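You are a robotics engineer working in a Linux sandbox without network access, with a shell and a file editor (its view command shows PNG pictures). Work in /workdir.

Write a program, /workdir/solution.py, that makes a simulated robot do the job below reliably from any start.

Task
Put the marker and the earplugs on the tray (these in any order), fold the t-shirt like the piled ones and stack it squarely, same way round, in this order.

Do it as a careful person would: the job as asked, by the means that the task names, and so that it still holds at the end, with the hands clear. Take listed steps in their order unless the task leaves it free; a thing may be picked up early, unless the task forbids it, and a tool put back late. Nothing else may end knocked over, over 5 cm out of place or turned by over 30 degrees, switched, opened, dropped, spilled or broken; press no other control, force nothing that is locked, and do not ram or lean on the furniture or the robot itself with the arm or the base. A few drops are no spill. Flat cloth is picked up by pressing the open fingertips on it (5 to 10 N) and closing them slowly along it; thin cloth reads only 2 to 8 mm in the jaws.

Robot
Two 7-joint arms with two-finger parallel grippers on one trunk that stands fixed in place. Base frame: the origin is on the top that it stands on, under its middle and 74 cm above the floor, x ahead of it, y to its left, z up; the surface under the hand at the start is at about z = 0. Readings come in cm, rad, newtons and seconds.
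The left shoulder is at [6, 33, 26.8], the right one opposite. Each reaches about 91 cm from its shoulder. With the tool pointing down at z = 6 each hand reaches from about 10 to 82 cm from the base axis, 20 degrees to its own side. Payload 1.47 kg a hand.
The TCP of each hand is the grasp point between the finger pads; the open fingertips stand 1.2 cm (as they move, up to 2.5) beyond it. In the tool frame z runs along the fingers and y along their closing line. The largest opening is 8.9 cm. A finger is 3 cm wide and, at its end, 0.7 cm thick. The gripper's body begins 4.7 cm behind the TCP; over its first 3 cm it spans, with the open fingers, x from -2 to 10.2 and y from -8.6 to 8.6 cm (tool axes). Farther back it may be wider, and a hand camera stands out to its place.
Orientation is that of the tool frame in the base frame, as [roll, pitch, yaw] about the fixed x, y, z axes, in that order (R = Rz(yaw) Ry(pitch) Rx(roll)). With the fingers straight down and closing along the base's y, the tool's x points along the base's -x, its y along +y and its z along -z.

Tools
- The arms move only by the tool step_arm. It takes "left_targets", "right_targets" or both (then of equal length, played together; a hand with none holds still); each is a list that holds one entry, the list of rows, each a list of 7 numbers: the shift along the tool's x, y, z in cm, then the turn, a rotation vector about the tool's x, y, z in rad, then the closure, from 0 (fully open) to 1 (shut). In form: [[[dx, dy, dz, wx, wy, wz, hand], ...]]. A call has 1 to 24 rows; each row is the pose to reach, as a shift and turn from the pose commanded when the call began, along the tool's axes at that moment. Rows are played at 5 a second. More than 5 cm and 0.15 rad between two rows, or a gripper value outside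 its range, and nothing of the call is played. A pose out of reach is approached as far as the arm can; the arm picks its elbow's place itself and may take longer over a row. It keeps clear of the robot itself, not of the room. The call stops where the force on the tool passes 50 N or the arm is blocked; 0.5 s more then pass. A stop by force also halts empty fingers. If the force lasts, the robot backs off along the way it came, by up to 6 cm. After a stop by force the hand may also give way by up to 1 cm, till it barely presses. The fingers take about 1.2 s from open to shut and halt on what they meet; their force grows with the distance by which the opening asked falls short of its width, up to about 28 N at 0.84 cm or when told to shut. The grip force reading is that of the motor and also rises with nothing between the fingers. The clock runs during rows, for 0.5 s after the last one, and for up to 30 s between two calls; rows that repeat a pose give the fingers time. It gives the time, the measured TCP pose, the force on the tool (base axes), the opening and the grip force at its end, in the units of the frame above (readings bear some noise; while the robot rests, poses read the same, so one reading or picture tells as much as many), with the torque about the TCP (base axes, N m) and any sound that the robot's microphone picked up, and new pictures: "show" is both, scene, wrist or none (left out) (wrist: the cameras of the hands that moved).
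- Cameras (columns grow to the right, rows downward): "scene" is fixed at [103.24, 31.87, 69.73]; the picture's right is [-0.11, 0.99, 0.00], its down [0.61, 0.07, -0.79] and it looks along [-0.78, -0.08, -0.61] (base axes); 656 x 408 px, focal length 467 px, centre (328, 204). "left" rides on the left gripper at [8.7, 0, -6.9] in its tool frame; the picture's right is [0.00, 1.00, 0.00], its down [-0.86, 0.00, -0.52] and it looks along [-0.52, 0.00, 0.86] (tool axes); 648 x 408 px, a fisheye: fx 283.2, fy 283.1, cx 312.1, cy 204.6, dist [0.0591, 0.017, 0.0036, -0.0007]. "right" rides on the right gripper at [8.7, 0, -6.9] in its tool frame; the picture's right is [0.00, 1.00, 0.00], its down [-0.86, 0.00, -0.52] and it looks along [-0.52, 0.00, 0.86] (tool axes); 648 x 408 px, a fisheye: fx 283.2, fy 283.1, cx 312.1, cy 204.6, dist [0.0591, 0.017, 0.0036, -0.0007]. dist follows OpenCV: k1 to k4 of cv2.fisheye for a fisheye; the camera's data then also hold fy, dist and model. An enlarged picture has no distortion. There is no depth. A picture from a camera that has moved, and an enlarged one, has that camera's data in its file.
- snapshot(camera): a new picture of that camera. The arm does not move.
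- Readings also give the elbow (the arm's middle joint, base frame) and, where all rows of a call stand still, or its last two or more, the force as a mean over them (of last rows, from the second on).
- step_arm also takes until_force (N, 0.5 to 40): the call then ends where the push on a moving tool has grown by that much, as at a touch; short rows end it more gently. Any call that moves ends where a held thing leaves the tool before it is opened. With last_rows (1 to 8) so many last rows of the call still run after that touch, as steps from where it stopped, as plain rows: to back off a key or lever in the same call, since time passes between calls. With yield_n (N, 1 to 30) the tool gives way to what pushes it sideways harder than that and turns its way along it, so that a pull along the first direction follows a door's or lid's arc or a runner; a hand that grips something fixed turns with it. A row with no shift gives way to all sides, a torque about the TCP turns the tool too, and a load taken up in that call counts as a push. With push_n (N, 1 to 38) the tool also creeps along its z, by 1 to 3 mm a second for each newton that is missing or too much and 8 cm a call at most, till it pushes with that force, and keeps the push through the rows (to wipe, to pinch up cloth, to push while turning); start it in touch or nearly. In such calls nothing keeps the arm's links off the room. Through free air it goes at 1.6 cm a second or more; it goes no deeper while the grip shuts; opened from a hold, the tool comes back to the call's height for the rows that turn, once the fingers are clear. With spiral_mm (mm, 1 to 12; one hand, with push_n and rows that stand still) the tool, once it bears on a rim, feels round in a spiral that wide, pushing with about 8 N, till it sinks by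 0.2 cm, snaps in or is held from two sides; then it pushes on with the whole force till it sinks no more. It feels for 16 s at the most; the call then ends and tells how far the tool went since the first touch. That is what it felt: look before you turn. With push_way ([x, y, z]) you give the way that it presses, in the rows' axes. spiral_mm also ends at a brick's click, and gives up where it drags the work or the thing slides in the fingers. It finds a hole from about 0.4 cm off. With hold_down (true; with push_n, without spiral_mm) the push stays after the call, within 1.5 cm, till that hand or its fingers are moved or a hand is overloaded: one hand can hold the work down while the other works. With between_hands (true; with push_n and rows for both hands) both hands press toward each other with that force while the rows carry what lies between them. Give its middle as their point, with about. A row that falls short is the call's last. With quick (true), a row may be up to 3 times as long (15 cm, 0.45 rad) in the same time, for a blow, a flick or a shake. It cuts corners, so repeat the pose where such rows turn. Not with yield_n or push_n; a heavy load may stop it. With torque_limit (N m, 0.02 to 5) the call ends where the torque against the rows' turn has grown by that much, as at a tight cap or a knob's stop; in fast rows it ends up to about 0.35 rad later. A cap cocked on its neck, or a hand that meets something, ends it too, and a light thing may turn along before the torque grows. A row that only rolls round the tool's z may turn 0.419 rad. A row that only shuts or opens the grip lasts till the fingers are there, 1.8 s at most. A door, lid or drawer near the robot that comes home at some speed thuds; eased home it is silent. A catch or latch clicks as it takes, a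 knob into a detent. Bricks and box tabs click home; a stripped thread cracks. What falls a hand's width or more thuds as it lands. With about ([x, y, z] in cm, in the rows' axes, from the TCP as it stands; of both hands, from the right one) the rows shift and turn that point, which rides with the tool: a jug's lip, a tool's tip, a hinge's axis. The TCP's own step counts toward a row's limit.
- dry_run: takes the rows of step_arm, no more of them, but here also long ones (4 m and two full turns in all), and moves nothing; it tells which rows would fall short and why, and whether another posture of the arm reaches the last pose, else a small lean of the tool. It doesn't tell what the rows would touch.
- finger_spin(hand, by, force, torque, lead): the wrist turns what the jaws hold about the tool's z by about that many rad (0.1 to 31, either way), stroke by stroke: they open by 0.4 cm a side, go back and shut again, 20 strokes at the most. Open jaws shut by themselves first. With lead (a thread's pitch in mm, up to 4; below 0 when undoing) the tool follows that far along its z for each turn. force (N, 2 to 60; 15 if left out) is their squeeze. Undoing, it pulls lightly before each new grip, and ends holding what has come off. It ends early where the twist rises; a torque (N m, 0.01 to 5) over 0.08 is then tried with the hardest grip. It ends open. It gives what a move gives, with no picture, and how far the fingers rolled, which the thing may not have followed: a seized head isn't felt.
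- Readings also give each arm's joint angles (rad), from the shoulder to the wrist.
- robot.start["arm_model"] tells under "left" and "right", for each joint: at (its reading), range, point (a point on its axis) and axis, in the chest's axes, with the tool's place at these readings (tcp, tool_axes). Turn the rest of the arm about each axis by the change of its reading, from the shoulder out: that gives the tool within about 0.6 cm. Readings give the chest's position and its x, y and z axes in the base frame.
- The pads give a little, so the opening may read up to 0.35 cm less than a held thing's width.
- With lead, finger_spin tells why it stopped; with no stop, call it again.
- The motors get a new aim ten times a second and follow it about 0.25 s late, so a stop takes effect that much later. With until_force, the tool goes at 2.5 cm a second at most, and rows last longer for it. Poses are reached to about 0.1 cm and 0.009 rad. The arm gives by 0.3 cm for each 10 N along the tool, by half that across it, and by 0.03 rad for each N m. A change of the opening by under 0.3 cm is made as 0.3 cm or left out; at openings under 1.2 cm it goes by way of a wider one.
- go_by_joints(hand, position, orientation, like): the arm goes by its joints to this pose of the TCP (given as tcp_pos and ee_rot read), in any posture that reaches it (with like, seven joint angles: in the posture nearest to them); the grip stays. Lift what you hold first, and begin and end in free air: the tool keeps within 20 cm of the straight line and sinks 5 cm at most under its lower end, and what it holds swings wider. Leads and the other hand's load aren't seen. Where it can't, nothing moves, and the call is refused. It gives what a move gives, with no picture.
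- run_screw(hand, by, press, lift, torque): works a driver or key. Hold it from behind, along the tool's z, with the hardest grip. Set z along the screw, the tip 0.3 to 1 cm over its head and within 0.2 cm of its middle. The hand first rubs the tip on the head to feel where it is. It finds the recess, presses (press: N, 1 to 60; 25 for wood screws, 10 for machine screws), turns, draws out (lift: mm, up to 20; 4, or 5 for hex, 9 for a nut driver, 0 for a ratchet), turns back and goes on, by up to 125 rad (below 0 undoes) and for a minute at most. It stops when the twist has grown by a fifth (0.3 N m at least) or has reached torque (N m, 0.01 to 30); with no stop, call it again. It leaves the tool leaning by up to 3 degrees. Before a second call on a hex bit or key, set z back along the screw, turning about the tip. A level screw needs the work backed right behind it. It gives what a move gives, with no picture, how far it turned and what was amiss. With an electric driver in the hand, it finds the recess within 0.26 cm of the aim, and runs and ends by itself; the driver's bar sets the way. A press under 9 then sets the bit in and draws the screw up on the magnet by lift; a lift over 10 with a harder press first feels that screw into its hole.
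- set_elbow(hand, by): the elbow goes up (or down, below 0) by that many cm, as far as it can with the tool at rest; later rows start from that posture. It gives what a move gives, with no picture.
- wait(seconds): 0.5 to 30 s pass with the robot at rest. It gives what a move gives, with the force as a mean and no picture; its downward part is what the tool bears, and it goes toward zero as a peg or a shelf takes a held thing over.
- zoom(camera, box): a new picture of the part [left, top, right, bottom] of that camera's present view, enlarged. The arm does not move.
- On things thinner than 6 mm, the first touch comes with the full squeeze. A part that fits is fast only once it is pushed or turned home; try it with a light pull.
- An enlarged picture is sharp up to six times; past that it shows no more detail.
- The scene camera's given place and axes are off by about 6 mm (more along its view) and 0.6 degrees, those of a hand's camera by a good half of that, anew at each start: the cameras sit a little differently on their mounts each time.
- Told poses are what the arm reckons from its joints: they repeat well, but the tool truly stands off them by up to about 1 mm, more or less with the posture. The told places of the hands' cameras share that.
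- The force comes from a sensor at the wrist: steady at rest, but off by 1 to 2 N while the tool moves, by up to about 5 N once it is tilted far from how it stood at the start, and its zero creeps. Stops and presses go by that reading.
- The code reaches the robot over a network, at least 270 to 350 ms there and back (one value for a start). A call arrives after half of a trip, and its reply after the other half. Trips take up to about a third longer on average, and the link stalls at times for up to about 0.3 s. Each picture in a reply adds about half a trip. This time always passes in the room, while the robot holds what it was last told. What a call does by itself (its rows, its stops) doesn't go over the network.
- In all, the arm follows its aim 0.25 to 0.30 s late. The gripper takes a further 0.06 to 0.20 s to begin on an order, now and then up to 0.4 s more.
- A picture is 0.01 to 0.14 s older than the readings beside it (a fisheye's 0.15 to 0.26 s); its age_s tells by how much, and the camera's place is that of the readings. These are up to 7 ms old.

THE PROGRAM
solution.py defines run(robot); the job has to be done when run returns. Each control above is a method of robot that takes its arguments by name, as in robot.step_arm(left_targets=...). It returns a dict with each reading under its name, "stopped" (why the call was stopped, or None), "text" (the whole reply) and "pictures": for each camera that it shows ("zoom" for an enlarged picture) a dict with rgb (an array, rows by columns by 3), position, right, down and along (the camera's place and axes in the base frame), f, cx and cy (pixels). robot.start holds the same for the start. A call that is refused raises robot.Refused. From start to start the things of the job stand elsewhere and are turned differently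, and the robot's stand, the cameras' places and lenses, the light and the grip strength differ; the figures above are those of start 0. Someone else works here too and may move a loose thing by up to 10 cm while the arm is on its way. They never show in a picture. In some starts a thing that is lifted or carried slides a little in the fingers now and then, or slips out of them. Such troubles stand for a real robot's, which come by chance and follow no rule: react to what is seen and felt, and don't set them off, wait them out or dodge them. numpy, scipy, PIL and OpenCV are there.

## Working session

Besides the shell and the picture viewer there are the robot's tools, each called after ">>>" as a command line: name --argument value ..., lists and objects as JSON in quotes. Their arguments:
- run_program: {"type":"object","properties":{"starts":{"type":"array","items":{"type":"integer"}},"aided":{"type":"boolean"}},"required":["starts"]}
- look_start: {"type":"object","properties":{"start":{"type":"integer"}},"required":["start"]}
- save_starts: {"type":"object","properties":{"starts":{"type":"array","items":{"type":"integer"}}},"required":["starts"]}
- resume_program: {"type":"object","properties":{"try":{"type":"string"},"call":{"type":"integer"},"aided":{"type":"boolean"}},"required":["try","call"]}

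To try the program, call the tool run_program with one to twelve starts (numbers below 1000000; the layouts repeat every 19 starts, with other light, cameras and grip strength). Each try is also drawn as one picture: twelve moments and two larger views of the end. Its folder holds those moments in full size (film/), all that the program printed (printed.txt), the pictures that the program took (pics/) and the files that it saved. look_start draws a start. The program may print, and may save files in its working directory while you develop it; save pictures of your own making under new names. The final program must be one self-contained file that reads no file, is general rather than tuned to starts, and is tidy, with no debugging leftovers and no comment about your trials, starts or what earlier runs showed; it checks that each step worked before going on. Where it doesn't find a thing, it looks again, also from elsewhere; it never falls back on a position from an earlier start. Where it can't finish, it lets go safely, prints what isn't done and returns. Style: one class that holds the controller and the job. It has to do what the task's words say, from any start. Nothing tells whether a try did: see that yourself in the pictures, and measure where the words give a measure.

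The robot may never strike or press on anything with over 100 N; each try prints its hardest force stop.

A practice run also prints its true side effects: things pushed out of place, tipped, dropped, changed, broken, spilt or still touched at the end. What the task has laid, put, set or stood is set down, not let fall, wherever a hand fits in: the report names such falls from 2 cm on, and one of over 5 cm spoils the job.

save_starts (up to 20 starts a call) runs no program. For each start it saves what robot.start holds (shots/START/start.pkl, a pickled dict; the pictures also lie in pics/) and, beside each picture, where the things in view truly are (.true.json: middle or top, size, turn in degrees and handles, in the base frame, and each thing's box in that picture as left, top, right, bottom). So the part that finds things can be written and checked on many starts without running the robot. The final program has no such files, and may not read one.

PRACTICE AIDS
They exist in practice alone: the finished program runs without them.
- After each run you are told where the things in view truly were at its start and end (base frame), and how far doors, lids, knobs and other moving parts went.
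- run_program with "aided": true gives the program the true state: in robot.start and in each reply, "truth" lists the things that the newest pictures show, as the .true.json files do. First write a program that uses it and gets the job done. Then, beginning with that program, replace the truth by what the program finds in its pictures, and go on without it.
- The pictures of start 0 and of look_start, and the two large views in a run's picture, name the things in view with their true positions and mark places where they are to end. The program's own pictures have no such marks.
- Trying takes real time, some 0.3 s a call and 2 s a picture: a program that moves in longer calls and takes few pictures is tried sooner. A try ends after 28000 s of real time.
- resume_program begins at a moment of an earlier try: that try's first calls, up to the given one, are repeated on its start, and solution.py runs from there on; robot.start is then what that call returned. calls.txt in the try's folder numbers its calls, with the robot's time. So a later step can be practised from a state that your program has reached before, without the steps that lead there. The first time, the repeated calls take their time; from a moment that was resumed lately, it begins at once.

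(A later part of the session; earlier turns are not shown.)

```bash
cd /workdir && sed -n 330,620p src/core.py
```

```text
        return self.play({hand: path + path[-1:] * rest for hand, path in paths.items()}, **options)

    def glide(self, hand, points, spin=None):
        """Easy poses along straight lines through the points, turning evenly to the spin."""
        start = self.poses[hand]
        corners = np.array([start[:3], *points], float)
        stops = [p for a, b in zip(corners, corners[1:]) for p in ((a + b) / 2, b)]
        spins = np.linspace(start[5], start[5] if spin is None else spin, len(stops) + 1)[1:]
        return [easy_pose(hand, point, turn, start[6]) for point, turn in zip(stops, spins)]

    def carry(self, goals, pace=BRISK, **options):
        """Move with cloth in the jaws."""
        self.move(goals, pace, **options)
        if self.state['stopped'] or not all(self.holds(hand) for hand in goals if self.poses[hand][6] == 0):
            raise RuntimeError('the shirt was lost or held back on the way')

    def holds(self, hand):
        return self.poses[hand][6] == 0 and self.jaws(hand) > 0.06

    def go_upright(self, hand, goal):
        """Take a free hand to that pose with its elbow straight above the arm, well away from the walls."""
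        try:
            self.state = self.robot.go_by_joints(
                hand=hand, position=goal[:3].tolist(), orientation=rotation(goal).as_euler('xyz').tolist(),
                like=upright_joints(hand, goal).tolist())
            self.poses[hand] = self.measured_pose(hand, changed(goal, width=self.poses[hand][6]))
        except self.robot.Refused:
            pass
        self.move({hand: goal})

    def pinch(self, spots, width=4.0, rows=4, clear=15):
        """Press each hand's open fingertips on the cloth at its (point, spin) and close them along it."""
        above = {hand: pose([*point, clear], spin, width=width) for hand, (point, spin) in spots.items()}
        on_pile = {hand: within(point, *self.pile, np.add(PILE_SIZE, 3)) for hand, (point, _) in spots.items()}
        for hand in reversed(above):
            self.go_upright(hand, above[hand])
        if not self.move({hand: changed(start, z=TOUCH + 1.4 + PILE_TOP * on_pile[hand]) for hand, start in above.items()}):
            return False
        widths = [width] * 7 + list(np.linspace(width, 0, rows + 1)[1:])
        self.play({hand: [changed(self.poses[hand], by=(0, 0, finger_length(w) - finger_length(width)), width=w)
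                          for w in widths] for hand in spots}, push_n=8)
        for hand in spots:
            self.poses[hand] = self.measured_pose(hand, changed(self.poses[hand], width=0.0))
        return all(self.holds(hand) for hand in spots)

    def pinch_tip(self, hand, point, inward, clear=15):
        if self.pinch({hand: (point, spin_along(hand, point, inward))}, clear=clear):
            return True
        self.let_go([hand])
        return False

    def let_go(self, hands):
        """Open the jaws, draw the fingers back along themselves and rise."""
        self.move({hand: changed(self.poses[hand], by=(0, 0, 0.1), width=4.0) for hand in hands}, SLOW, rest=3)
        ways = {}
        for hand in hands:
            now = self.poses[hand]
            back = now[:3] - 5 * rotation(now).apply([0, 0, 1])
            above = [*clear_of_shoulder(hand, back, 34), back[2] + 7]
            ways[hand] = [changed(now, back), easy_pose(hand, above, now[5], now[6])]
        self.move(ways, BRISK)

    def stretch(self, force, most):
        """Draw the hands apart until the cloth between them is taut; gives their distance."""
        apart = unit(azimuth(self.poses['left'][:2] - self.poses['right'][:2]))
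        self.move({hand: changed(self.poses[hand], by=(*(SIDE[hand] * most * apart), 0)) for hand in HANDS},
                  CREEP, until_force=force)
        if not all(self.holds(hand) for hand in HANDS):
            raise RuntimeError('the shirt slipped out when drawn taut')
        return float(np.linalg.norm(self.poses['left'][:3] - self.poses['right'][:3]))

    def carry_both(self, sides, path, **options):
        """Carry the cloth with both hands along a path of (x, z), each at its own y."""
        self.carry({hand: self.glide(hand, [(x, y, z) for x, z in path]) for hand, y in zip(HANDS, sides)}, **options)

    # ------------------------------------------------------------------ vision

    def look(self, height=41, **places):
        """Take a picture of the table from above each named hand's place."""
        goals = {}
        for hand, place in places.items():
            goals[hand] = pose([*clear_of_shoulder(hand, place, 34, 58), height], 0, 10, width=min(self.poses[hand][6], 4))
        self.move(goals, rest=2, show='wrist')
        for hand, goal in goals.items():
            if np.abs(self.state[hand + '_joint angles'])[[2, 4]].max() > 0.55:
                self.go_upright(hand, goal)

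    def see(self, hand, points):
        """What the hand's latest picture shows at these points, as their brightness and a mask for each kind of thing."""
        picture = self.pictures[hand]
        columns, rows = project(picture, points)
        found = cv2.remap(tints(picture), columns, rows, cv2.INTER_LINEAR, borderValue=(np.nan,) * 3)
        below = rows - picture['cy'] - 18
        fingers = np.abs(columns - picture['cx']) < 28 + 10 * self.poses[hand][6] + 0.75 * below
        found[(below > 0) & fingers | (below > 130)] = np.nan
        seen = np.isfinite(found[..., 0])
        if hand not in self.table_tint:
            self.table_tint[hand] = np.median(found[seen & within(points[..., :2], (35, 10), 0, (46, 124))], axis=0)
        blue, green, light = np.moveaxis(found - self.table_tint[hand], -1, 0)
        return {'seen': seen,
                'light': light,
                'cloth': (blue > 0.3) & (green > 0.17) & (green < blue + 0.05),
                'print': (green > 0.17) & (blue < green - 0.4) & (light > -0.6),
                'tray': (green < -0.36) & (blue < -0.6),
                'marker': (green > -0.33) & (green < 0.05) & (blue < -0.6),
                'earplugs': (green > 0.12) & (blue < green - 0.08) & (blue > -0.45)}

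    def search(self, hand, finder, places, name):
        """Look from one place after another until the finder finds its thing."""
        for place in places:
            self.look(**{hand: place})
            found = finder(hand)
            if found is not None:
                return found
        raise RuntimeError(f'the {name} was not found')

    def find_tray(self, hand):
        for part in blobs(self.see(hand, level(2.8))['tray'], 50, join=3):
            centre, angle, length, width = rectangle(MAP[part])
            if 15 < length < 20 and 9.5 < width < 13.5:
                return centre, angle
        return None

    def find_earplugs(self, hand):
        """The small green box; green that is set about with cloth is the shirts' print."""
        masks = self.see(hand, level(1.2))
        cloth = ndimage.binary_opening(masks['cloth'], iterations=3)
        for part in blobs(masks['earplugs'] & ~ndimage.binary_dilation(cloth, iterations=4), 2, join=1.6):
            centre, angle, length, width = rectangle(MAP[part])
            around = within(MAP, centre, angle, (length + 6, width + 6)) & masks['seen']
            if 3.5 < length < 7 and 2 < width < 5.5 and cloth[around].mean() < 0.2:
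                return centre, angle
        return None

    def find_marker(self, hand):
        """The yellow barrel, with the dark cap at one of its ends."""
        masks = self.see(hand, level(0.9))
        for part in blobs(ndimage.binary_opening(masks['marker'], iterations=2), 6):
            centre, angle, length, width = rectangle(MAP[part])
            if 6.5 < length < 10.5 and width < 3:
                ends = [sign * unit(angle) for sign in (1, -1)]
                cap = max(ends, key=lambda end: darkness(masks, centre + (length / 2 + 1.8) * end, angle))
                return centre + 2 * cap, angle
        return None

    def find_pile(self, hand):
        """Middle of the pile's top shirt, told by its print, and the azimuth from its collar to its fold."""
        masks = self.see(hand, level(PILE_TOP))
        for part in blobs(garments(masks), 650):
            centre, angle, length, width = rectangle(MAP[part])
            letters = MAP[part & masks['print']]
            filled = part[within(MAP, centre, angle, (length, width)) & masks['seen']].mean()
            if filled > 0.88 and 29.5 < length < 40 and len(letters) * CELL ** 2 > 20:
                word = middle(letters, angle)
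                # The white word of the print stands below the green one.
                angle = max((angle, wrap(angle + 180)),
                            key=lambda way: masks['light'][within(MAP, word + 5.5 * unit(way), way, (3, 10))].mean())
                return word - PRINT_OFFSET * unit(angle), angle
        return None

    def find_shirt(self, hands):
        """Masks of the loose shirt and of its print: what all these hands' cameras agree on, less the pile."""
        views = [self.see(hand, level(0.5)) for hand in hands]
        letters = np.any([view['print'] for view in views], axis=0) & ~within(MAP, *self.tray, np.add(TRAY_SIZE, 4))
        shirt = np.any([view['seen'] for view in views], axis=0) & ~within(MAP, *self.pile, np.add(PILE_SIZE, 3))
        for view in views:
            shirt &= ndimage.binary_fill_holes(view['cloth'] | view['print']) | ~view['seen']
        parts = blobs(ndimage.binary_opening(shirt, iterations=2), 40) or [np.zeros_like(shirt)]
        return parts[0], parts[0] & letters

    # ------------------------------------------------------------------ the marker and the earplugs

    def put_on_tray(self, name, finder, taken_side):
        """Put a thing on the tray, beside what lies at `taken_side` across it; gives its own side."""
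        for _ in range(6):
            centre, angle = self.search('left', finder, LOOKOUTS, name)
            self.tray = self.find_tray('left') or self.tray
            half = THINGS[name]['length'] / 2 * unit(angle)
            if within(np.array([centre + half, centre - half]), *self.tray, TRAY_SIZE).all():
                return 1 if (centre - self.tray[0]) @ self.across_tray() > 0 else -1
            if self.pick(name, finder, centre, angle):
                self.set_on_tray(name, -taken_side or -1)
        raise RuntimeError(f'the {name} could not be put on the tray')

    def across_tray(self):
        return unit(90 + wrap(self.tray[1], 180))

    def pick(self, name, finder, centre, angle):
        width = THINGS[name]['width']
        for _ in range(4):
            self.move({'left': pose([*centre, 16], spin_along('left', centre, angle), width=width + 2.8)},
                      rest=2, show='wrist')
            found = finder('left')
            if found is None:
                return False
            moved = np.linalg.norm(found[0] - centre) > 2 or abs(wrap(found[1] - angle, 180)) > 15
            centre, angle = found
            if not moved:
                break
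        spin = self.poses['left'][5] + wrap(angle - self.poses['left'][5], 180)
        grasp = pose([*centre, 6], spin, width=width + 2.8)
        self.move({'left': grasp}, BRISK)
        self.move({'left': changed(grasp, z=TOUCH + 0.4)}, CREEP, until_force=6)
        self.move({'left': changed(self.poses['left'], width=0.0)}, SLOW)
        if width - 0.5 < self.jaws('left') < width + 1.5:
            return True
        self.open_and_rise(width + 2.8)
        return False

    def open_and_rise(self, width):
        self.move({'left': changed(self.poses['left'], width=width)}, SLOW)
        self.move({'left': changed(self.poses['left'], z=18)}, BRISK)

    def over_tray(self, name, side):
        spot = self.tray[0] + side * THINGS[name]['across'] * self.across_tray()
        return pose([*spot, 7.3], spin_along('left', spot, self.tray[1]))

    def confirm_tray(self):
        """Tells whether the tray lies under the left hand, and refines its place from the end that shows."""
        centre, angle = self.tray
        ahead = axes(self.poses['left'][5])
        for part in blobs(self.see('left', level(2.8))['tray'], 30, join=3):
            along, across = ((MAP[part] - centre) @ ahead.T).T
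            shift = np.array([along.max() - TRAY_SIZE[0] / 2, (across.max() + across.min()) / 2])
            if abs(np.ptp(across) - TRAY_SIZE[1]) < 1.5 and np.linalg.norm(shift) < 2.5:
                self.tray = centre + shift @ ahead, angle
                return True
        return False

    def set_on_tray(self, name, side):
        """Carry the held thing low to the tray, and lower it until it bears."""
        for _ in range(3):
            now, above = self.poses['left'], self.over_tray(name, side)
            halfway = (changed(now, z=above[2]) + above) / 2
            halfway[0] = max(halfway[0], 52) if abs(now[1] - above[1]) > 20 else halfway[0]
            self.move({'left': [changed(now, z=max(now[2], above[2])), halfway, above]}, SLOW, rest=2, show='wrist')
            if not self.holds('left'):
                self.open_and_rise(4.0)
                return
            if self.confirm_tray():
                break
            self.tray = self.search('left', self.find_tray, LOOKOUTS, 'tray')
        above = self.over_tray(name, side)
        self.move({'left': [above, changed(above, z=5)]}, SLOW)
        self.move({'left': changed(above, z=TOUCH + 0.4)}, CREEP, until_force=3)
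        self.open_and_rise(max(self.jaws('left'), THINGS[name]['width']) + 1.2)

    def fill_tray(self):
        """Put on the tray whichever of the two things isn't seen there."""
        side = 0
        for name, finder in (('earplugs', self.find_earplugs), ('marker', self.find_marker)):
            self.to_do[name] = f'put the {name} on the tray'
            side = self.put_on_tray(name, finder, side)
            del self.to_do[name]

    # ------------------------------------------------------------------ getting hold of both sleeves

    @property
    def lane(self):
        """The y of the strip between pile and tray on which the shirt is spread."""
        beside = within(MAP, *self.pile, PILE_SIZE) & (np.abs(MAP[..., 0] - 41) < 4)
        tray = within(MAP, *self.tray, TRAY_SIZE)
        return min(MAP[beside][:, 1].max() + BODY_WIDTH / 2 + 4, MAP[tray][:, 1].min() - BODY_WIDTH / 2 - 2.5)

    def free_to_pinch(self, hand, points):
        """Which points the hand can press on, well clear of the tray, the pile and the table's edge."""
        distance = np.linalg.norm(points - SHOULDER[hand], axis=-1)
        return ((distance > 26) & (distance < 72) & (points[..., 0] > 15) & (points[..., 0] < 62)
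                & (points[..., 1] < self.lane + 28) & ~within(points, *self.tray, np.add(TRAY_SIZE, 8))
                & ~within(points, *self.pile, np.add(PILE_SIZE, 6)))

    def take_any_tip(self, way=None):
        """The left hand takes the part of the lying shirt that sticks out farthest, or farthest that way."""
        tried = []
        for _ in range(5):
            self.look(left=(41, self.lane + 16), right=(38, self.lane - 16))
            shirt = self.find_shirt(HANDS)[0]
            if (shirt & self.free_to_pinch('left', MAP)).sum() * CELL ** 2 < 90:
                self.take_off_pile()
                continue
            x, y = MAP[shirt].mean(0)
            self.look(left=(x + 8, y + 14), right=(x - 6, y - 13))
            points = MAP[self.find_shirt(HANDS)[0]]
            free = points[self.free_to_pinch('left', points)]
            for tip in tried:
                free = free[np.linalg.norm(free - tip, axis=1) > 8]
            if not len(free):
                break
            outward = unit(azimuth(max(free - points.mean(0), key=np.linalg.norm))) if way is None else way
            tip = free[(free @ outward).argmax()]
            tried.append(tip)
```

```bash
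cd /workdir && sed -n 620,920p src/core.py
```

```text
            tried.append(tip)
            near = (np.linalg.norm(points - tip, axis=1) < 6) & ((points - tip) @ outward < CELL)
            self.move({'right': pose(PARKED, 0, 10, width=4.0)})
            if self.pinch_tip('left', *corner(points[near], outward, 1), clear=19):
                return
        raise RuntimeError('the t-shirt could not be picked up')

    def take_off_pile(self):
        """Bring a shirt that lies on the pile back to the free middle of the table, by its near shoulder."""
        centre, angle = self.pile
        self.move({'right': pose(np.add(PARKED, (0, -18, 0)), 0, 10, width=4.0)})
        if self.pinch_tip('left', centre + np.array([-11.5, 9]) @ axes(angle), angle, clear=19):
            self.put_down()

    def take_lowest_tip(self):
        """Hang the shirt from the left hand, trail its end over the table, and take that with the right."""
        top, end = np.array([43.0, -5, 88]), np.array([33.0, min(self.lane + 30, 42)])
        for height, least_trail in ((62, 19), (60, 19), (48, 16)):
            now = self.poses['left'][:3]
            rise = [*(0.4 * now[:2] + 0.6 * top[:2]), max(now[2], 35)]
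            self.carry({'left': self.glide('left', [rise, top], radial('left', top)),
                        'right': pose(PARKED, 0, 10, width=4.0)}, rest=12)
            self.carry({'left': self.glide('left', [[*end, height]], 0)}, SLOW)
            self.look(48, right=self.pile[0])
            self.pile = self.find_pile('right') or self.pile
            self.look(36, right=(39, end[1] - 34))
            trail = MAP[self.find_shirt(['right'])[0]]
            if not len(trail):
                continue
            tip, inward = corner(trail, unit(azimuth(top[:2] - end)))
            if end[1] - tip[1] > least_trail and self.free_to_pinch('right', tip) and self.pinch_tip('right', tip, inward):
                return True
        return False

    def spread(self, centre, height, span):
        """Lift the cloth between both hands clear of the table and draw it taut; gives its span."""
        ways = {}
        for hand in HANDS:
            now = self.poses[hand]
            ways[hand] = self.glide(hand, [[*now[:2], max(now[2], 25)], [52, centre + SIDE[hand] * span / 2, height]], 0)
        self.carry(ways)
        return self.stretch(2, (82 - span) / 2)

    def lay_slantwise(self):
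        """Lay what hangs between a sleeve and the far hem corner on the table; the right hand lets go. Gives the span."""
        left = self.lane + 29
        span = min(np.linalg.norm(self.poses['left'][:3] - self.poses['right'][:3]) - 3, 64)
        span = self.spread(left - 35, 60, span)
        self.carry_both((left, left - span + 3), [(55, 50), (34, 28)])
        self.carry({'right': self.glide('right', [[28, left - span + 13, 16]])})
        self.move({'right': changed(self.poses['right'], by=(0, 0, 0.1), width=4.0)}, SLOW, rest=3)
        self.look(right=(41, left - 38))
        return span

    def change_hold(self, tip, inward):
        """The left hand lays down what it holds and takes that tip."""
        self.carry({'left': self.glide('left', [[32, self.lane + 18, 12]]), 'right': pose(PARKED, 0, 10, width=4.0)})
        self.let_go(['left'])
        self.pinch_tip('left', tip, inward)

    def take_sleeves(self):
        """Take the shirt by one tip after another until each hand holds the tip of its own sleeve."""
        misses = 0
        while self.state['t'] < PATIENCE:
            if not self.holds('left'):
                self.take_any_tip()
            if not self.take_lowest_tip():
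                self.put_down()
                self.take_any_tip(unit(-55))
                continue
            span = self.lay_slantwise()
            shirt, letters = self.find_shirt(['right'])
            allowed = self.free_to_pinch('left', MAP) | self.free_to_pinch('right', MAP)
            misfit, tip, inward, handedness = match_sleeve(shirt, ndimage.binary_dilation(allowed, iterations=7))
            misses = misses + 1 if misfit > 1.0 else 0
            if misses:
                # A twisted shirt unwinds when hung again; a hold that is not at a tip has to be changed.
                if misses == 3 or span < 61:
                    misses = 0
                    self.change_hold(*sharpest_corner(shirt, self.free_to_pinch('left', MAP)))
            elif handedness == -1 or span < 66 or letters.sum() * CELL ** 2 > 2:
                self.change_hold(tip, inward)
            elif self.pinch_tip('right', tip, inward):
                return
        raise RuntimeError('the sleeves could not be taken')

    # ------------------------------------------------------------------ folding

    def lay_open(self):
        """Draw the shirt by its sleeves over the table's edge, so that it lies flat with the hem hanging."""
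        span = self.spread(self.lane, 66, 60)
        if not 63 < span < 76:
            raise RuntimeError('the hands do not hold the sleeve tips')
        left, right = self.lane + span / 2 - 0.7, self.lane - span / 2 + 0.7
        self.carry_both((left, right), [(70, 56), (66, 30), (33, 14)])
        self.carry({'left': pose([30, left - 6, 12], 0, 25, 180), 'right': pose([30, right + 5, 9], 0, 20, 200)}, SLOW)
        self.let_go(HANDS)

    def find_fold_line(self):
        """Where the line that halves the open shirt meets its side edges, and the shirt's direction."""
        self.look(left=(43, self.lane + 15), right=(43, self.lane - 15))
        xs, ys = MAP[:, 0, 0], MAP[0, :, 1]
        shirts = {hand: self.find_shirt([hand])[0] for hand in HANDS}
        edges = {}
        for hand, shirt in shirts.items():
            rows = np.flatnonzero((xs > 40) & (xs < 59) & shirt.any(1))
            if len(rows) < 60:
                raise RuntimeError('the shirt does not lie open')
            outermost = np.array([SIDE[hand] * (SIDE[hand] * ys[shirt[row]]).max() for row in rows])
            edges[hand] = fit_line(xs[rows], outermost)
        slope = edges['left'][0]
        width = np.polyval(edges['left'] - edges['right'], 50)
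        if abs(slope) > 0.25 or not BODY_WIDTH - 6 < width < BODY_WIDTH + 4:
            raise RuntimeError('the shirt does not lie straight')
        centre = np.polyval(edges['left'], 62) - BODY_WIDTH / 2
        brink = MAP[shirts['left'] & (np.abs(MAP[..., 1] - centre - 12) < 8)][:, 0].max()
        hem = self.find_hem(brink, centre)
        spots = {}
        for hand in HANDS:
            x = brink + np.polyval(hem, centre + SIDE[hand] * 22) - HEM_TO_FOLD
            inside = 2.2 if hand == 'left' else min(width, BODY_WIDTH) - 2.2
            spots[hand] = np.array([x, np.polyval(edges['left'], x) - inside])
        if not all(30 < spot[0] < 52 for spot in spots.values()):
            raise RuntimeError('the hem is not where it should be')
        return spots

    def find_hem(self, brink, centre):
        """How deep the hem hangs below the table's edge, as a line over y, seen from beyond the edge."""
        view = pose([brink + 6.5, centre + 8, 4], width=4.0)
        self.move({'left': [changed(view, z=20), view]}, rest=2, show='wrist')
        ys, depths = np.arange(centre - 19, centre + 21, CELL), np.arange(0, 28, CELL)
        masks = self.see('left', np.stack(np.broadcast_arrays(brink, ys, -depths[:, None]), -1))
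        self.move({'left': changed(view, z=20)})
        first_bare = (~masks['cloth']).argmax(0)
        clear = masks['seen'][first_bare, np.arange(len(ys))]
        if clear.sum() < 40:
            raise RuntimeError('the hem was not found')
        return fit_line(ys[clear], depths[first_bare][clear])

    def fold_in_half(self):
        """Lift the shirt by its middle line and lay it down double, collar on top and toward the robot."""
        spots = self.find_fold_line()
        if not self.pinch({hand: (spot, -90 * SIDE[hand]) for hand, spot in spots.items()}, width=5.0):
            raise RuntimeError('the sides of the shirt could not be taken')
        centre = float(np.clip(self.lane - 12.5, 2, 3.8))
        self.carry({hand: self.glide(hand, [[42, self.lane + SIDE[hand] * 21, 24], [40, centre + SIDE[hand] * 21, 52]])
                    for hand in HANDS})
        half = self.stretch(1.5, 5) / 2 - 0.4
        sides = centre + half, centre - half
        self.carry_both(sides, [(23, 46), (23, 40)], rest=2)
        self.carry_both(sides, [(51.5, 10)], pace=SLOW)
        self.carry({'left': pose([56.5, sides[0], 3.8], -90, 25, 180), 'right': pose([56.5, sides[1], 7], 90, 25, 180)}, SLOW)
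        self.let_go(HANDS)
        return centre

    def find_half_fold(self, centre):
        """The middle of the doubled shirt, the azimuth from its collar to its fold, and its length."""
        self.look(43, left=(41, centre + 38), right=(36, centre + 4))
        shirt, letters = self.find_shirt(['right'])
        words = blobs(letters, 25, join=2)
        if not words:
            raise RuntimeError('the print does not show on the doubled shirt')
        xs, ys = MAP[:, 0, 0], MAP[0, :, 1]
        columns = np.flatnonzero((np.abs(ys - MAP[words[0]][:, 1].mean() - 6) < 14) & shirt.any(0))
        fold = fit_line(ys[columns], np.array([xs[shirt[:, column]].max() for column in columns]))
        angle = -np.degrees(np.arctan(fold[0]))
        origin = middle(MAP[words[0]], angle)
        along, across = ((MAP[shirt] - origin) @ axes(angle).T).T
        collar = along[np.abs(across) < 10].min()
        end = (np.polyval(fold, origin[1]) - origin[0]) * unit(angle)[0]
        if abs(angle) > 15 or not 32.5 < end - collar < 39:
            raise RuntimeError('the shirt is not folded in half')
        return origin + (collar + end) / 2 * unit(angle), angle, end - collar

    def take_side(self, centre, angle, length):
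        """Pinch all four layers at both ends of the line where the left side is to turn under."""
        stations = {'left': 5.5 - length / 2, 'right': length / 2 - 2.5}
        hands = HANDS
        for width in (5.5, 6.5, 5.0):
            self.pinch({hand: (centre + np.array([stations[hand], SIDE_FOLD]) @ axes(angle), angle) for hand in hands},
                       width, rows=8, clear=10)
            hands = [hand for hand in hands if not (self.holds(hand) and self.jaws(hand) > 0.5)]
            if not hands:
                return stations
            self.let_go(hands)
            for hand in hands:
                stations[hand] += 1.5 * SIDE[hand]
        raise RuntimeError('the layers of the shirt could not be taken together')

    def sweep_poses(self, stations, stop):
        """Both hands' poses at one stop of the sweep; they stay as far apart as they took the shirt."""
        centre, angle = self.pile
        holds = {hand: np.array([stations[hand], SWEEP_END - SWEEP[hand][stop][0], SWEEP[hand][stop][1]]) for hand in HANDS}
        span = holds['right'] - holds['left']
        excess = span[0] - np.sqrt(span[0] ** 2 - span[1] ** 2 - span[2] ** 2)
        goals = {}
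        for hand, hold in holds.items():
            hold[0] += SIDE[hand] * excess / 2 - SWEEP_CREEP
            point = [*(centre + hold[:2] @ axes(angle)), hold[2] + PILE_TOP]
            goal = pose(point, angle, SWEEP[hand][stop][2], radial(hand, point))
            goals[hand] = changed(goal, by=[0, 0, -2] - 2 * rotation(goal).apply([0, 0, 1]))
        return goals

    def lay_on_pile(self, stations):
        """Hang the shirt by its side line and sweep it over the pile and back, so both sides go under."""
        lift = {}
        for hand, leans in (('left', (0, 28)), ('right', (15, 40))):
            points = self.poses[hand][:3] + [[1, -6, 20], [1, -20, 46]]
            lift[hand] = [pose(point, self.poses[hand][5], lean, radial(hand, point)) for point, lean in zip(points, leans)]
        self.carry(lift)
        stops = [self.sweep_poses(stations, stop) for stop in range(len(SWEEP['left']))]
        self.carry(stops[0], SLOW, rest=12)
        for part in (stops[1:4], stops[4:]):
            self.carry({hand: [stop[hand] for stop in part] for hand in HANDS}, SLOW)
        self.let_go(HANDS)

    def check_stack(self):
        """The print must lie where the pile's did, and no cloth may stand far out over the pile's edges."""
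        centre, angle = self.pile
        self.move({'left': pose([*LOOKOUTS[0], 41], 0, 10, width=4.0)})
        self.look(48, right=centre)
        masks = self.see('right', level(PILE_TOP + 1))
        stacks = blobs(garments(masks) & within(MAP, centre, angle, np.add(PILE_SIZE, 20)), 650)
        words = blobs(masks['print'] & stacks[0], 20, join=2) if stacks else []
        if not words:
            raise RuntimeError('the print does not show on the stack')
        overhang = (np.abs((MAP[stacks[0]] - centre) @ axes(angle).T) - np.divide(PILE_SIZE, 2)).max()
        shift = np.linalg.norm(middle(MAP[words[0]], angle) - PRINT_OFFSET * unit(angle) - centre)
        turn = wrap(rectangle(MAP[words[0]])[1] - angle - 90, 180)
        if overhang > 1.9 or shift > 2.5 or abs(turn) > 10:
            raise RuntimeError('the shirt does not lie squarely on the pile')

    # ------------------------------------------------------------------ the job

    def put_down(self):
        """Lay whatever the hands still hold on the free middle of the table, and open them."""
        holding = [hand for hand in HANDS if self.holds(hand)]
        empty = [hand for hand in HANDS if hand not in holding and self.poses[hand][6] == 0]
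        if empty:
            self.let_go(empty)
        if holding:
            ways = {}
            for hand in holding:
                now, side = self.poses[hand], SIDE[hand] * 16
                high = [52, self.lane + (side if len(holding) == 2 else -0.7 * side), 66]
                ways[hand] = self.glide(hand, [[*now[:2], max(now[2], 30)], high, [35, self.lane + side, 10]], 0)
            self.move(ways, BRISK)
            self.let_go(holding)

    def survey(self):
        self.look(left=LOOKOUTS[0], right=(35, -28))
        self.pile = self.find_pile('right') or self.search('right', self.find_pile, [(36, -18), (36, -38), (42, -28)], 'pile')
        self.tray = self.find_tray('left') or self.search('left', self.find_tray, LOOKOUTS[1:], 'tray')

    def fold_and_stack(self):
        if abs(self.pile[1]) > 45:
            raise RuntimeError('the piled shirts do not lie with their collars toward the robot')
        for _ in range(ROUNDS):
            try:
                self.take_sleeves()
                self.lay_open()
                centre = self.fold_in_half()
                stations = self.take_side(*self.find_half_fold(centre))
                self.lay_on_pile(stations)
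                self.check_stack()
                del self.to_do['shirt']
                return
            except RuntimeError as trouble:
                print(f'The attempt at the t-shirt ends, as {trouble}.')
                self.put_down()
            if self.state['t'] > PATIENCE:
                break
        raise RuntimeError('no attempt at the t-shirt worked')

    def run(self):
        try:
            self.survey()
            self.fill_tray()
            self.fold_and_stack()
            self.fill_tray()
        except RuntimeError as trouble:
            print(f'Stopped, as {trouble}. Not done: {", ".join(self.to_do.values())}.')


def run(robot):
    Job(robot).run()
```

```bash
cd /workdir && ls runs | tail -15 && grep -n -i "stop" runs/020_start25/log.txt | head -20; grep -n -i "stop" runs/020_start22/log.txt | head; grep -n -i "stop" runs/020_start26/log.txt | head; cat runs/020_start25/printed.txt; cat src/dev.py
```

```text
017_start55
018_start46
019_start46
020_start19
020_start22
020_start25
020_start26
020_start27
020_start29
020_start30
020_start32
020_start33
020_start35
020_start36
020_start37
21:#9 t=20.6/36 put_on_tray.set_on_tray  |L 45.4 64.3 3.5 w3.19 F -0.1 -0.3 0.7 |R 39.5 -27.2 41.0 w4.01 F -0.6 0.6 0.2 stopped in row 3 (left hand): the force on the tool changed by as much as was as
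46:#22 t=46.4/79 put_on_tray.set_on_tray  |L 47.5 67.0 3.3 w1.63 F -0.1 -0.3 0.4 |R 39.5 -27.2 41.0 w4.01 F -0.5 0.1 0.4 stopped in row 3 (left hand): the force on the tool changed by as much as was as
92:#45 t=109.5/1040 spread.stretch  |L 52.1 52.6 59.7 w0.36 F 0.2 -2.3 -0.5 |R 52.1 -21.8 59.6 w0.4 F 0.1 2.3 -0.8 stopped in row 9 (right hand): the force on the tool changed by as much as was a
114:#55 t=134.6/1525 spread.stretch  |L 52.0 55.3 66.0 w0.36 F 0.6 -2.2 -0.2 |R 52.0 -12.1 65.5 w0.29 F -0.2 2.1 -1.3 stopped in row 5 (right hand): the force on the tool changed by as much as was a
144:#70 t=174.3/2026 fold_in_half.stretch  |L 40.1 25.9 51.5 w0.47 F 0.2 -1.0 -0.6 |R 40.0 -18.6 51.5 w0.4 F -0.4 1.9 -0.5 stopped in row 2 (right hand): the force on the tool changed by as much as was a
252:#124 t=338.9/4415 spread.stretch  |L 52.0 50.2 60.0 w0.29 F 0.2 -1.2 -0.2 |R 52.2 -19.0 59.5 w0.36 F 0.3 1.7 -0.5 stopped in row 7 (right hand): the force on the tool changed by as much as was a
301:#144 t=405.9/5196 spread.stretch  |L 51.9 52.6 60.0 w0.25 F 0.3 -1.9 -0.3 |R 52.5 -21.3 59.3 w0.36 F -0.7 2.1 -0.9 stopped in row 9 (right hand): the force on the tool changed by as much as was a
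323:#154 t=434.5/5591 spread.stretch  |L 52.1 53.1 66.1 w0.25 F -0.5 0.1 -0.6 |R 52.2 -10.0 65.6 w0.04 F -0.2 0.6 0.2 stopped in row 3 (left hand): the force on the tool changed by as much as was as
383:#184 t=524.0/6441 spread.stretch  |L 51.9 49.9 60.0 w0.25 F 0.7 -1.4 -0.4 |R 52.3 -18.6 59.5 w0.32 F 0.0 1.6 -0.9 stopped in row 7 (left hand): the force on the tool changed by as much as was as
419:#199 t=567.2/6927 spread.stretch  |L 52.1 48.1 59.9 w0.25 F 0.1 -1.8 0.0 |R 52.0 -17.0 59.5 w0.68 F -0.2 2.1 -0.5 stopped in row 5 (right hand): the force on the tool changed by as much as was a
468:#219 t=625.1/7331 spread.stretch  |L 52.0 51.1 60.0 w0.0 F -0.2 0.3 0.0 |R 51.8 -19.8 59.4 w0.44 F 0.2 0.5 -0.9 stopped in row 7 (left hand): the held thing left the tool; the commanded pose i
475:#222 t=632.1/7383 fold_and_stack.put_down  |L 49.2 50.5 71.2 w4.01 F 0.5 -0.4 0.4 |R 46.1 23.4 46.3 w0.4 F -0.4 1.0 -0.6 stopped in row 15 (right hand): the force on the tool passed its limit at 50 N (
540:#252 t=724.4/8032 spread.stretch  |L 51.9 47.1 60.0 w0.36 F 0.5 -1.5 -0.6 |R 51.8 -15.8 59.7 w0.47 F -0.4 2.1 -0.6 stopped in row 9 (right hand): the force on the tool changed by as much as was a
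586:#274 t=788.5/8445 spread.stretch  |L 51.8 52.2 60.0 w0.32 F 0.1 -1.8 -0.6 |R 52.1 -20.9 59.5 w0.29 F -0.6 1.5 -0.2 stopped in row 7 (right hand): the force on the tool changed by as much as was a
608:#284 t=813.6/8620 spread.stretch  |L 52.0 54.9 65.9 w0.32 F 0.0 -3.0 -0.2 |R 52.3 -11.8 65.4 w0.29 F -0.4 1.9 -0.5 stopped in row 5 (right hand): the force on the tool changed by as much as was a
638:#299 t=852.2/8784 fold_in_half.stretch  |L 40.1 26.0 51.6 w0.44 F -0.3 -0.9 -0.9 |R 40.2 -18.3 51.6 w0.36 F -0.8 1.8 -0.2 stopped in row 3 (right hand): the force on the tool changed by as much as was a
21:#9 t=19.4/35 put_on_tray.set_on_tray  |L 52.4 49.1 3.2 w3.21 F -0.3 -0.1 0.6 |R 39.4 -27.2 41.0 w3.99 F 0.2 0.0 -0.2 stopped in row 3 (left hand): the force on the tool changed by as much as was as
44:#20 t=42.1/73 put_on_tray.set_on_tray  |L 49.0 51.7 3.3 w1.68 F -0.3 0.0 0.8 |R 39.4 -27.3 41.0 w3.99 F 0.7 0.1 -0.4 stopped in row 3 (left hand): the force on the tool changed by as much as was as
91:#43 t=101.0/872 spread.stretch  |L 52.0 40.3 59.7 w0.33 F -0.2 -1.5 0.5 |R 51.8 -34.7 59.5 w0.39 F 1.1 1.7 -2.1 stopped in row 9 (left hand): the force on the tool changed by as much as was as
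113:#53 t=126.3/1290 spread.stretch  |L 52.0 42.5 65.9 w0.33 F 0.2 -1.2 0.3 |R 51.9 -25.0 65.4 w0.36 F 1.8 2.0 -2.3 stopped in row 5 (right hand): the force on the tool changed by as much as was a
143:#68 t=170.6/1842 fold_in_half.stretch  |L 40.3 24.8 51.6 w0.39 F 0.3 -1.3 -0.4 |R 40.0 -20.8 51.4 w0.36 F 0.1 1.2 -1.0 stopped in row 3 (right hand): the force on the tool changed by as much as was a
278:#134 t=367.4/4606 spread.stretch  |L 51.9 31.4 60.0 w0.36 F 0.0 -1.9 0.3 |R 52.1 -25.1 59.5 w0.69 F 1.2 1.8 -2.2 stopped in row 7 (left hand): the force on the tool changed by as much as was as
351:#166 t=470.7/6148 spread.stretch  |L 52.0 34.7 59.9 w0.51 F -0.3 -1.6 0.3 |R 52.2 -28.6 59.5 w0.36 F 0.9 1.9 -1.7 stopped in row 8 (right hand): the force on the tool changed by as much as was a
413:#191 t=548.4/7030 spread.stretch  |L 52.0 35.6 60.0 w0.45 F -0.2 -1.6 0.0 |R 52.2 -29.4 59.4 w0.33 F 0.8 2.3 -1.6 stopped in row 9 (right hand): the force on the tool changed by as much as was a
475:#216 t=630.2/7628 spread.stretch  |L 52.0 35.0 59.9 w0.39 F -0.1 -1.8 0.4 |R 52.3 -28.9 59.5 w0.51 F 0.9 2.1 -1.9 stopped in row 8 (left hand): the force on the tool changed by as much as was as
522:#238 t=689.9/8104 spread.stretch  |L 52.2 36.5 60.1 w0.27 F 0.0 -1.8 0.4 |R 52.1 -30.2 60.0 w0.63 F 1.1 2.4 -1.8 stopped in row 6 (right hand): the force on the tool changed by as much as was a
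21:#9 t=20.8/37 put_on_tray.set_on_tray  |L 49.6 62.8 3.2 w3.2 F 0.4 -0.1 0.9 |R 39.5 -27.2 41.0 w4.0 F 0.0 0.0 -0.3 stopped in row 3 (left hand): the force on the tool changed by as much as was as
44:#20 t=43.3/75 put_on_tray.set_on_tray  |L 53.3 63.5 3.2 w1.68 F 0.6 0.2 0.5 |R 39.4 -27.2 41.0 w4.0 F 0.1 -0.1 -0.1 stopped in row 3 (left hand): the force on the tool changed by as much as was as
93:#46 t=101.3/823 take_lowest_tip.carry  |L 46.9 -7.8 33.0 w0.0 F -0.2 0.3 0.1 |R 48.1 -29.9 32.0 w4.0 F 0.2 -0.1 -0.2 stopped in row 6 (left hand): the held thing left the tool; the commanded pose i
192:#91 t=223.5/3452 spread.stretch  |L 51.8 42.6 60.1 w0.29 F 0.0 -1.0 -0.4 |R 52.2 -26.9 59.5 w0.36 F 0.0 1.3 -1.2 stopped in row 6 (right hand): the force on the tool changed by as much as was a
228:#106 t=267.4/4233 spread.stretch  |L 52.0 43.7 59.9 w0.29 F 0.0 -1.5 -0.7 |R 51.8 -28.0 59.7 w0.36 F 0.0 1.6 -1.2 stopped in row 7 (right hand): the force on the tool changed by as much as was a
264:#121 t=310.2/4848 spread.stretch  |L 52.0 43.1 60.1 w0.29 F 0.1 -1.5 -0.4 |R 52.3 -27.2 59.6 w0.44 F 0.0 1.1 -1.5 stopped in row 5 (right hand): the force on the tool changed by as much as was a
285:#131 t=331.6/5088 pinch_tip.pinch  |L 36.3 -13.4 6.0 w4.04 F 0.9 0.2 2.5 |R 48.0 -30.0 32.1 w4.04 F 0.1 -0.1 0.0 stopped in row 2 (left hand): the force on the tool passed its limit at 50 N (th
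326:#151 t=383.9/5683 spread.stretch  |L 52.0 41.3 59.9 w0.48 F 0.0 -1.0 -0.7 |R 52.2 -27.8 59.4 w0.4 F 0.0 0.8 -0.9 stopped in row 5 (right hand): the force on the tool changed by as much as was a
348:#161 t=411.6/6109 spread.stretch  |L 52.0 45.0 66.0 w0.48 F -0.2 -1.4 -0.9 |R 52.2 -19.4 65.3 w0.4 F 0.1 1.3 -1.2 stopped in row 4 (right hand): the force on the tool changed by as much as was a
378:#176 t=449.5/6397 fold_in_half.stretch  |L 40.4 24.7 51.6 w0.44 F -0.1 -0.5 -0.8 |R 39.8 -20.6 51.6 w0.36 F 0.3 0.8 -0.9 stopped in row 3 (left hand): the force on the tool changed by as much as was as
The attempt at the t-shirt ends, as forced.
The attempt at the t-shirt ends, as the shirt slipped out when drawn taut.
The attempt at the t-shirt ends, as the shirt slipped out when drawn taut.
The attempt at the t-shirt ends, as the print does not show on the doubled shirt.
The attempt at the t-shirt ends, as the sleeves could not be taken.
Stopped, as no attempt at the t-shirt worked. Not done: fold and stack the t-shirt.


# ===================== development only =====================
import sys, time, pickle, functools
LOG = open('log.txt', 'w'); T0 = time.time(); STACK = []
def note(*a): print('   ', *a, file=LOG, flush=True)
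def brief(v):
    if isinstance(v, np.ndarray): return f'<{int(v.sum())}>' if v.size > 30 else str(np.round(v, 2).tolist())
    if isinstance(v, (float, np.floating)): return f'{v:.2f}'
    if isinstance(v, (tuple, list)): return '(' + ', '.join(map(brief, v)) + ')'
    if isinstance(v, dict): return '{' + ', '.join(f'{k}:{brief(x)}' for k, x in v.items()) + '}'
    return getattr(v, '__name__', str(v))
class Spy:
    SCENES = True
    def __init__(s, robot): s.r = robot; s.start = robot.start; s.Refused = robot.Refused; s.n = 0; s.job = None
    def __getattr__(s, name):
        def call(**kw):
            if name == 'step_arm' and s.SCENES and 'show' not in kw and STACK[-1:] == ['carry']: kw['show'] = 'scene'
            L = getattr(s.r, name)(**kw); s.n += 1
            f = lambda v: ' '.join(f'{x:.1f}' for x in v)
            tag = '.'.join(STACK[-2:])
            if 'left_tcp_pos' in L:
                print(f"#{s.n} t={L['t']:.1f}/{time.time()-T0:.0f} {tag}", '' if name == 'step_arm' else name,
                      *[f"|{h[0].upper()} {f(L[h+'_tcp_pos'])} w{L[h+'_gripper_width']} F {f(L[h+'_ft_force'])}" for h in HANDS],
                      (L['stopped'] or '')[:80], file=LOG, flush=True)
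                if 'lay_on_pile' in STACK: note('      EL', L['left_elbow'], L['right_elbow'], np.round(L['left_joint angles'], 2).tolist())
                for line in L['text'].split('\n'):
                    if 'short' in line or 'thud' in line: note('TEXT', line[:200])
                for h in HANDS:
                    e = L[h + '_elbow']
                    if e[0] < -11 or (h == 'right' and e[0] < 0 and e[1] < -44): note('ELBOW', h, e)
            if L.get('pictures'):
                j = s.job
                pickle.dump({'pictures': L['pictures'], 'truth': L.get('truth'), 'state': {k: v for k, v in L.items() if k not in ('pictures', 'truth')},
                             'tint': dict(j.table_tint), 'pile': j.pile, 'tray': j.tray}, open(f'{s.n:03d}_{tag}.pkl', 'wb'))
                for t in L.get('truth') or []:
                    if 'own_corners' in t and 'folded' not in t['name']: note('      HS', t['own_corners'], 'N', t['neck'])
            return L
        return call
def traced(name, fn, quiet=False):
    @functools.wraps(fn)
    def inner(*a, **k):
        STACK.append(name)
        try: out = fn(*a, **k)
        except RuntimeError as e:
            note('!!', name, e); raise
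        finally: STACK.pop()
        if out is not None and not quiet: note('=', name, brief(out))
        return out
    return inner
for _n, _f in list(vars(Job).items()):
    if callable(_f) and _n not in ('__init__', 'jaws', 'measured_pose', 'play', 'move', 'glide', 'holds', 'see', 'across_tray', 'over_tray', 'free_to_pinch', 'sweep_poses', 'carry_both', 'run', 'search'):
        setattr(Job, _n, traced(_n, _f))
match_sleeve = traced('match_sleeve', match_sleeve); fit_line = traced('fit_line', fit_line); corner = traced('corner', corner)
def which(robot, keys): return min(keys, key=lambda k: np.linalg.norm(np.subtract(keys[k], robot.start['left_tcp_pos'])))
def make(robot, cls=None):
    spy = Spy(robot); spy.job = (cls or Job)(spy); return spy.job
class Halt(Exception): pass
def run(robot): make(robot).run()
```

```bash
cd /workdir && cat src/var.py; echo ------; cat src/kin_test.py; echo ------; sed -n 1,200p tools/check.py
```

```text
KEYS = {19: [38.45, 51.31, 30.98], 22: [36.6, 50.08, 30.53], 25: [18.65, 70.97, 37.22], 26: [37.74, 51.77, 33.9], 27: [44.42, 49.43, 30.16], 29: [34.17, 51.59, 33.97], 30: [18.68, 70.99, 31.71], 32: [41.9, 46.28, 35.6], 33: [34.87, 52.62, 36.72], 35: [30.73, 47.5, 38.89], 36: [33.03, 50.84, 38.62], 37: [36.57, 52.56, 36.16]}
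FAULTS = {26: ('take_lowest_tip', 2, 'left'), 27: ('lay_slantwise', 1, 'left'), 29: ('lay_open', 1, 'right'), 30: ('lay_open', 1, 'left'),
          32: ('fold_in_half', 2, 'right'), 33: ('lay_on_pile', 3, 'left'), 36: ('lay_on_pile', 4, 'right')}
class Test(Job):
    redo = 0; passes = 0; fault = None; count = 0; k = 0; slipped = (); shifted = False
    def drop(s, hand):
        note('= FAULT', hand)
        s.move({hand: changed(s.poses[hand], width=4.5)}, SLOW, rest=4); s.move({hand: changed(s.poses[hand], width=0.0)}, SLOW, rest=4)
    def carry(s, goals, pace=BRISK, **o):
        if s.fault and STACK[-1] == s.fault[0]:
            s.count += 1
            if s.count == s.fault[1]:
                if s.k == 30: Job.carry(s, {h: s.glide(h, [(70, s.poses[h][1], 56), (66, s.poses[h][1], 40)]) for h in HANDS})
                s.drop(s.fault[2]); raise RuntimeError('injected slip')
        return Job.carry(s, goals, pace, **o)
    def set_on_tray(s, name, side):
        if s.k == 37 and name not in s.slipped:
            s.slipped += (name,)
            s.move({'left': [changed(s.poses['left'], z=7.3), changed(s.poses['left'], by=(0, 6, 0), z=7.3)]}, SLOW); s.drop('left')
        return Job.set_on_tray(s, name, side)
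    def find_marker(s, hand):
        r = Job.find_marker(s, hand)
        if s.k == 35 and r and not s.shifted and STACK[-1] == 'pick' and np.linalg.norm(r[0] - s.poses['left'][:2]) < 2:
            s.shifted = True; note('= FAULT shift'); s.move({'left': changed(s.poses['left'], by=(*(2.5 * unit(r[1])), 0))})
            return r[0] + 1.0 * unit(r[1]), r[1]
        if s.k == 35 and r and s.shifted is False and STACK[-1] == 'put_on_tray': return r
        return r
    def pick(s, name, finder, centre, angle):
        if s.k == 35 and name == 'marker' and not s.shifted:
            s.shifted = True; note('= FAULT off-centre'); c = centre + 4.5 * unit(angle)
            return Job.pick(s, name, lambda h: (c, angle), c, angle)
        return Job.pick(s, name, finder, centre, angle)
    def check_stack(s):
        s.passes += 1
        try: Job.check_stack(s); note('= stack good')
        except RuntimeError: note('= stack bad')
        if s.passes <= s.redo: raise RuntimeError('forced')
del Test.find_marker
def run(robot):
    global PATIENCE
    PATIENCE = 950
    k = which(robot, KEYS); note('= start', k)
    j = make(robot, Test); j.k = k; j.redo = int(k in (19, 22, 25)); j.fault = FAULTS.get(k); j.run()
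------

class Dry(Job):
    """all motions without cloth"""
    def holds(s, hand): return s.poses[hand][6] == 0
    def stretch(s, force, most):
        a = unit(azimuth(s.poses['left'][:2] - s.poses['right'][:2]))
        s.move({h: changed(s.poses[h], by=(*(SIDE[h] * 3 * a), 0)) for h in HANDS}, SLOW)
        return float(np.linalg.norm(s.poses['left'][:3] - s.poses['right'][:3]))
    def find_pile(s, hand): return None
    def find_shirt(s, hands):
        m = np.linalg.norm(MAP - s.blob[0], axis=-1) < s.blob[1]
        return m | (np.linalg.norm(MAP - s.blob[2], axis=-1) < 3), m & False
def run(robot):
    k = int(np.argmin(np.abs(np.array([40.65,35.52,34.59,39.58,35.18,38.71,18.65,35.79,32.64,37.16,40.82,34.05]) - robot.start['left_tcp_pos'][0]))); j = make(robot, Dry)
    piles = [(40,-27,97),(36,-28,85),(39,-32,81),(36,-34,76),(38,-33,84),(40,-28,99),(37,-24,106),(42,-28,92),(37,-30,99),(40,-32,92),(42,-29,90),(37,-27,98)]
    trays = [(48,56),(43,60),(48,56),(51,50),(49,47),(46,65),(47,66),(51,63),(43,56),(45,62),(48,51),(43,55)]
    j.pile = (np.array(piles[k][:2], float) + [0.7, 0], piles[k][2] - 90.); j.tray = (np.array(trays[k], float), 30.)
    j.look(left=LOOKOUTS[0], right=(35, -28)); print('lane', j.lane)
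    def say(n): print(' --', n, j.robot.n)
    j.blob = ((30, 18), 10, (22, 10) if k % 2 else (37, 27)); say('any'); j.take_any_tip()
    j.blob = ((34, 23), 7, (34, 15)); say('low'); j.take_lowest_tip(); say('slant'); j.lay_slantwise()
    j.pinch_tip('right', np.array([54, j.lane - 21]), 135); say('open'); j.lay_open()
    def fl():
        j.look(left=(43, j.lane + 15), right=(43, j.lane - 15))
        view = pose([65 + 6.5, j.lane + 8, 4], width=4.0); j.move({'left': [changed(view, z=20), view]}); j.move({'left': changed(view, z=20)})
        return {h: np.array([41, j.lane + SIDE[h] * 22.3]) for h in HANDS}
    j.find_fold_line = fl; say('half'); c = j.fold_in_half(); j.look(43, left=(41, c + 38), right=(35, c + 4))
    j.jaws = lambda h: 0.7
    say('side'); st = j.take_side(np.array([40, c]), 0., 35.6); say('pile'); j.lay_on_pile(st); j.look(48, left=(41, 30), right=j.pile[0]); say('off'); j.look(left=(41, j.lane + 16), right=(38, j.lane - 16)); j.take_off_pile(); j.take_any_tip()
------
import sys,os,json; sys.path.insert(0,'/workdir/tools')
from fake import *
os.makedirs('/tmp/w',exist_ok=True)
src=open('/workdir/solution.py').read()
for k in map(int,sys.argv[1:]):
    r=Fake(k); r.start['truth']=sum([json.load(open(f'/workdir/shots/{k}/pics/000_{c}.true.json'))['things'] for c in ('scene','left','right')],[])
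    r.truth=[{'name':'blue t-shirt','own_corners':[[40,8,5],[45,12,35],[45,8,90],[48,8,22]],'neck':[45,8,50],'lies_open':0,'centre':[40,10,3]}]
    os.chdir('/tmp/w'); g={}; exec(src,g); print('start',k); g['run'](r); print('  time',round(r.t,1),'calls',r.n)
    os.system(f'cp log.txt log{k}.txt')
```

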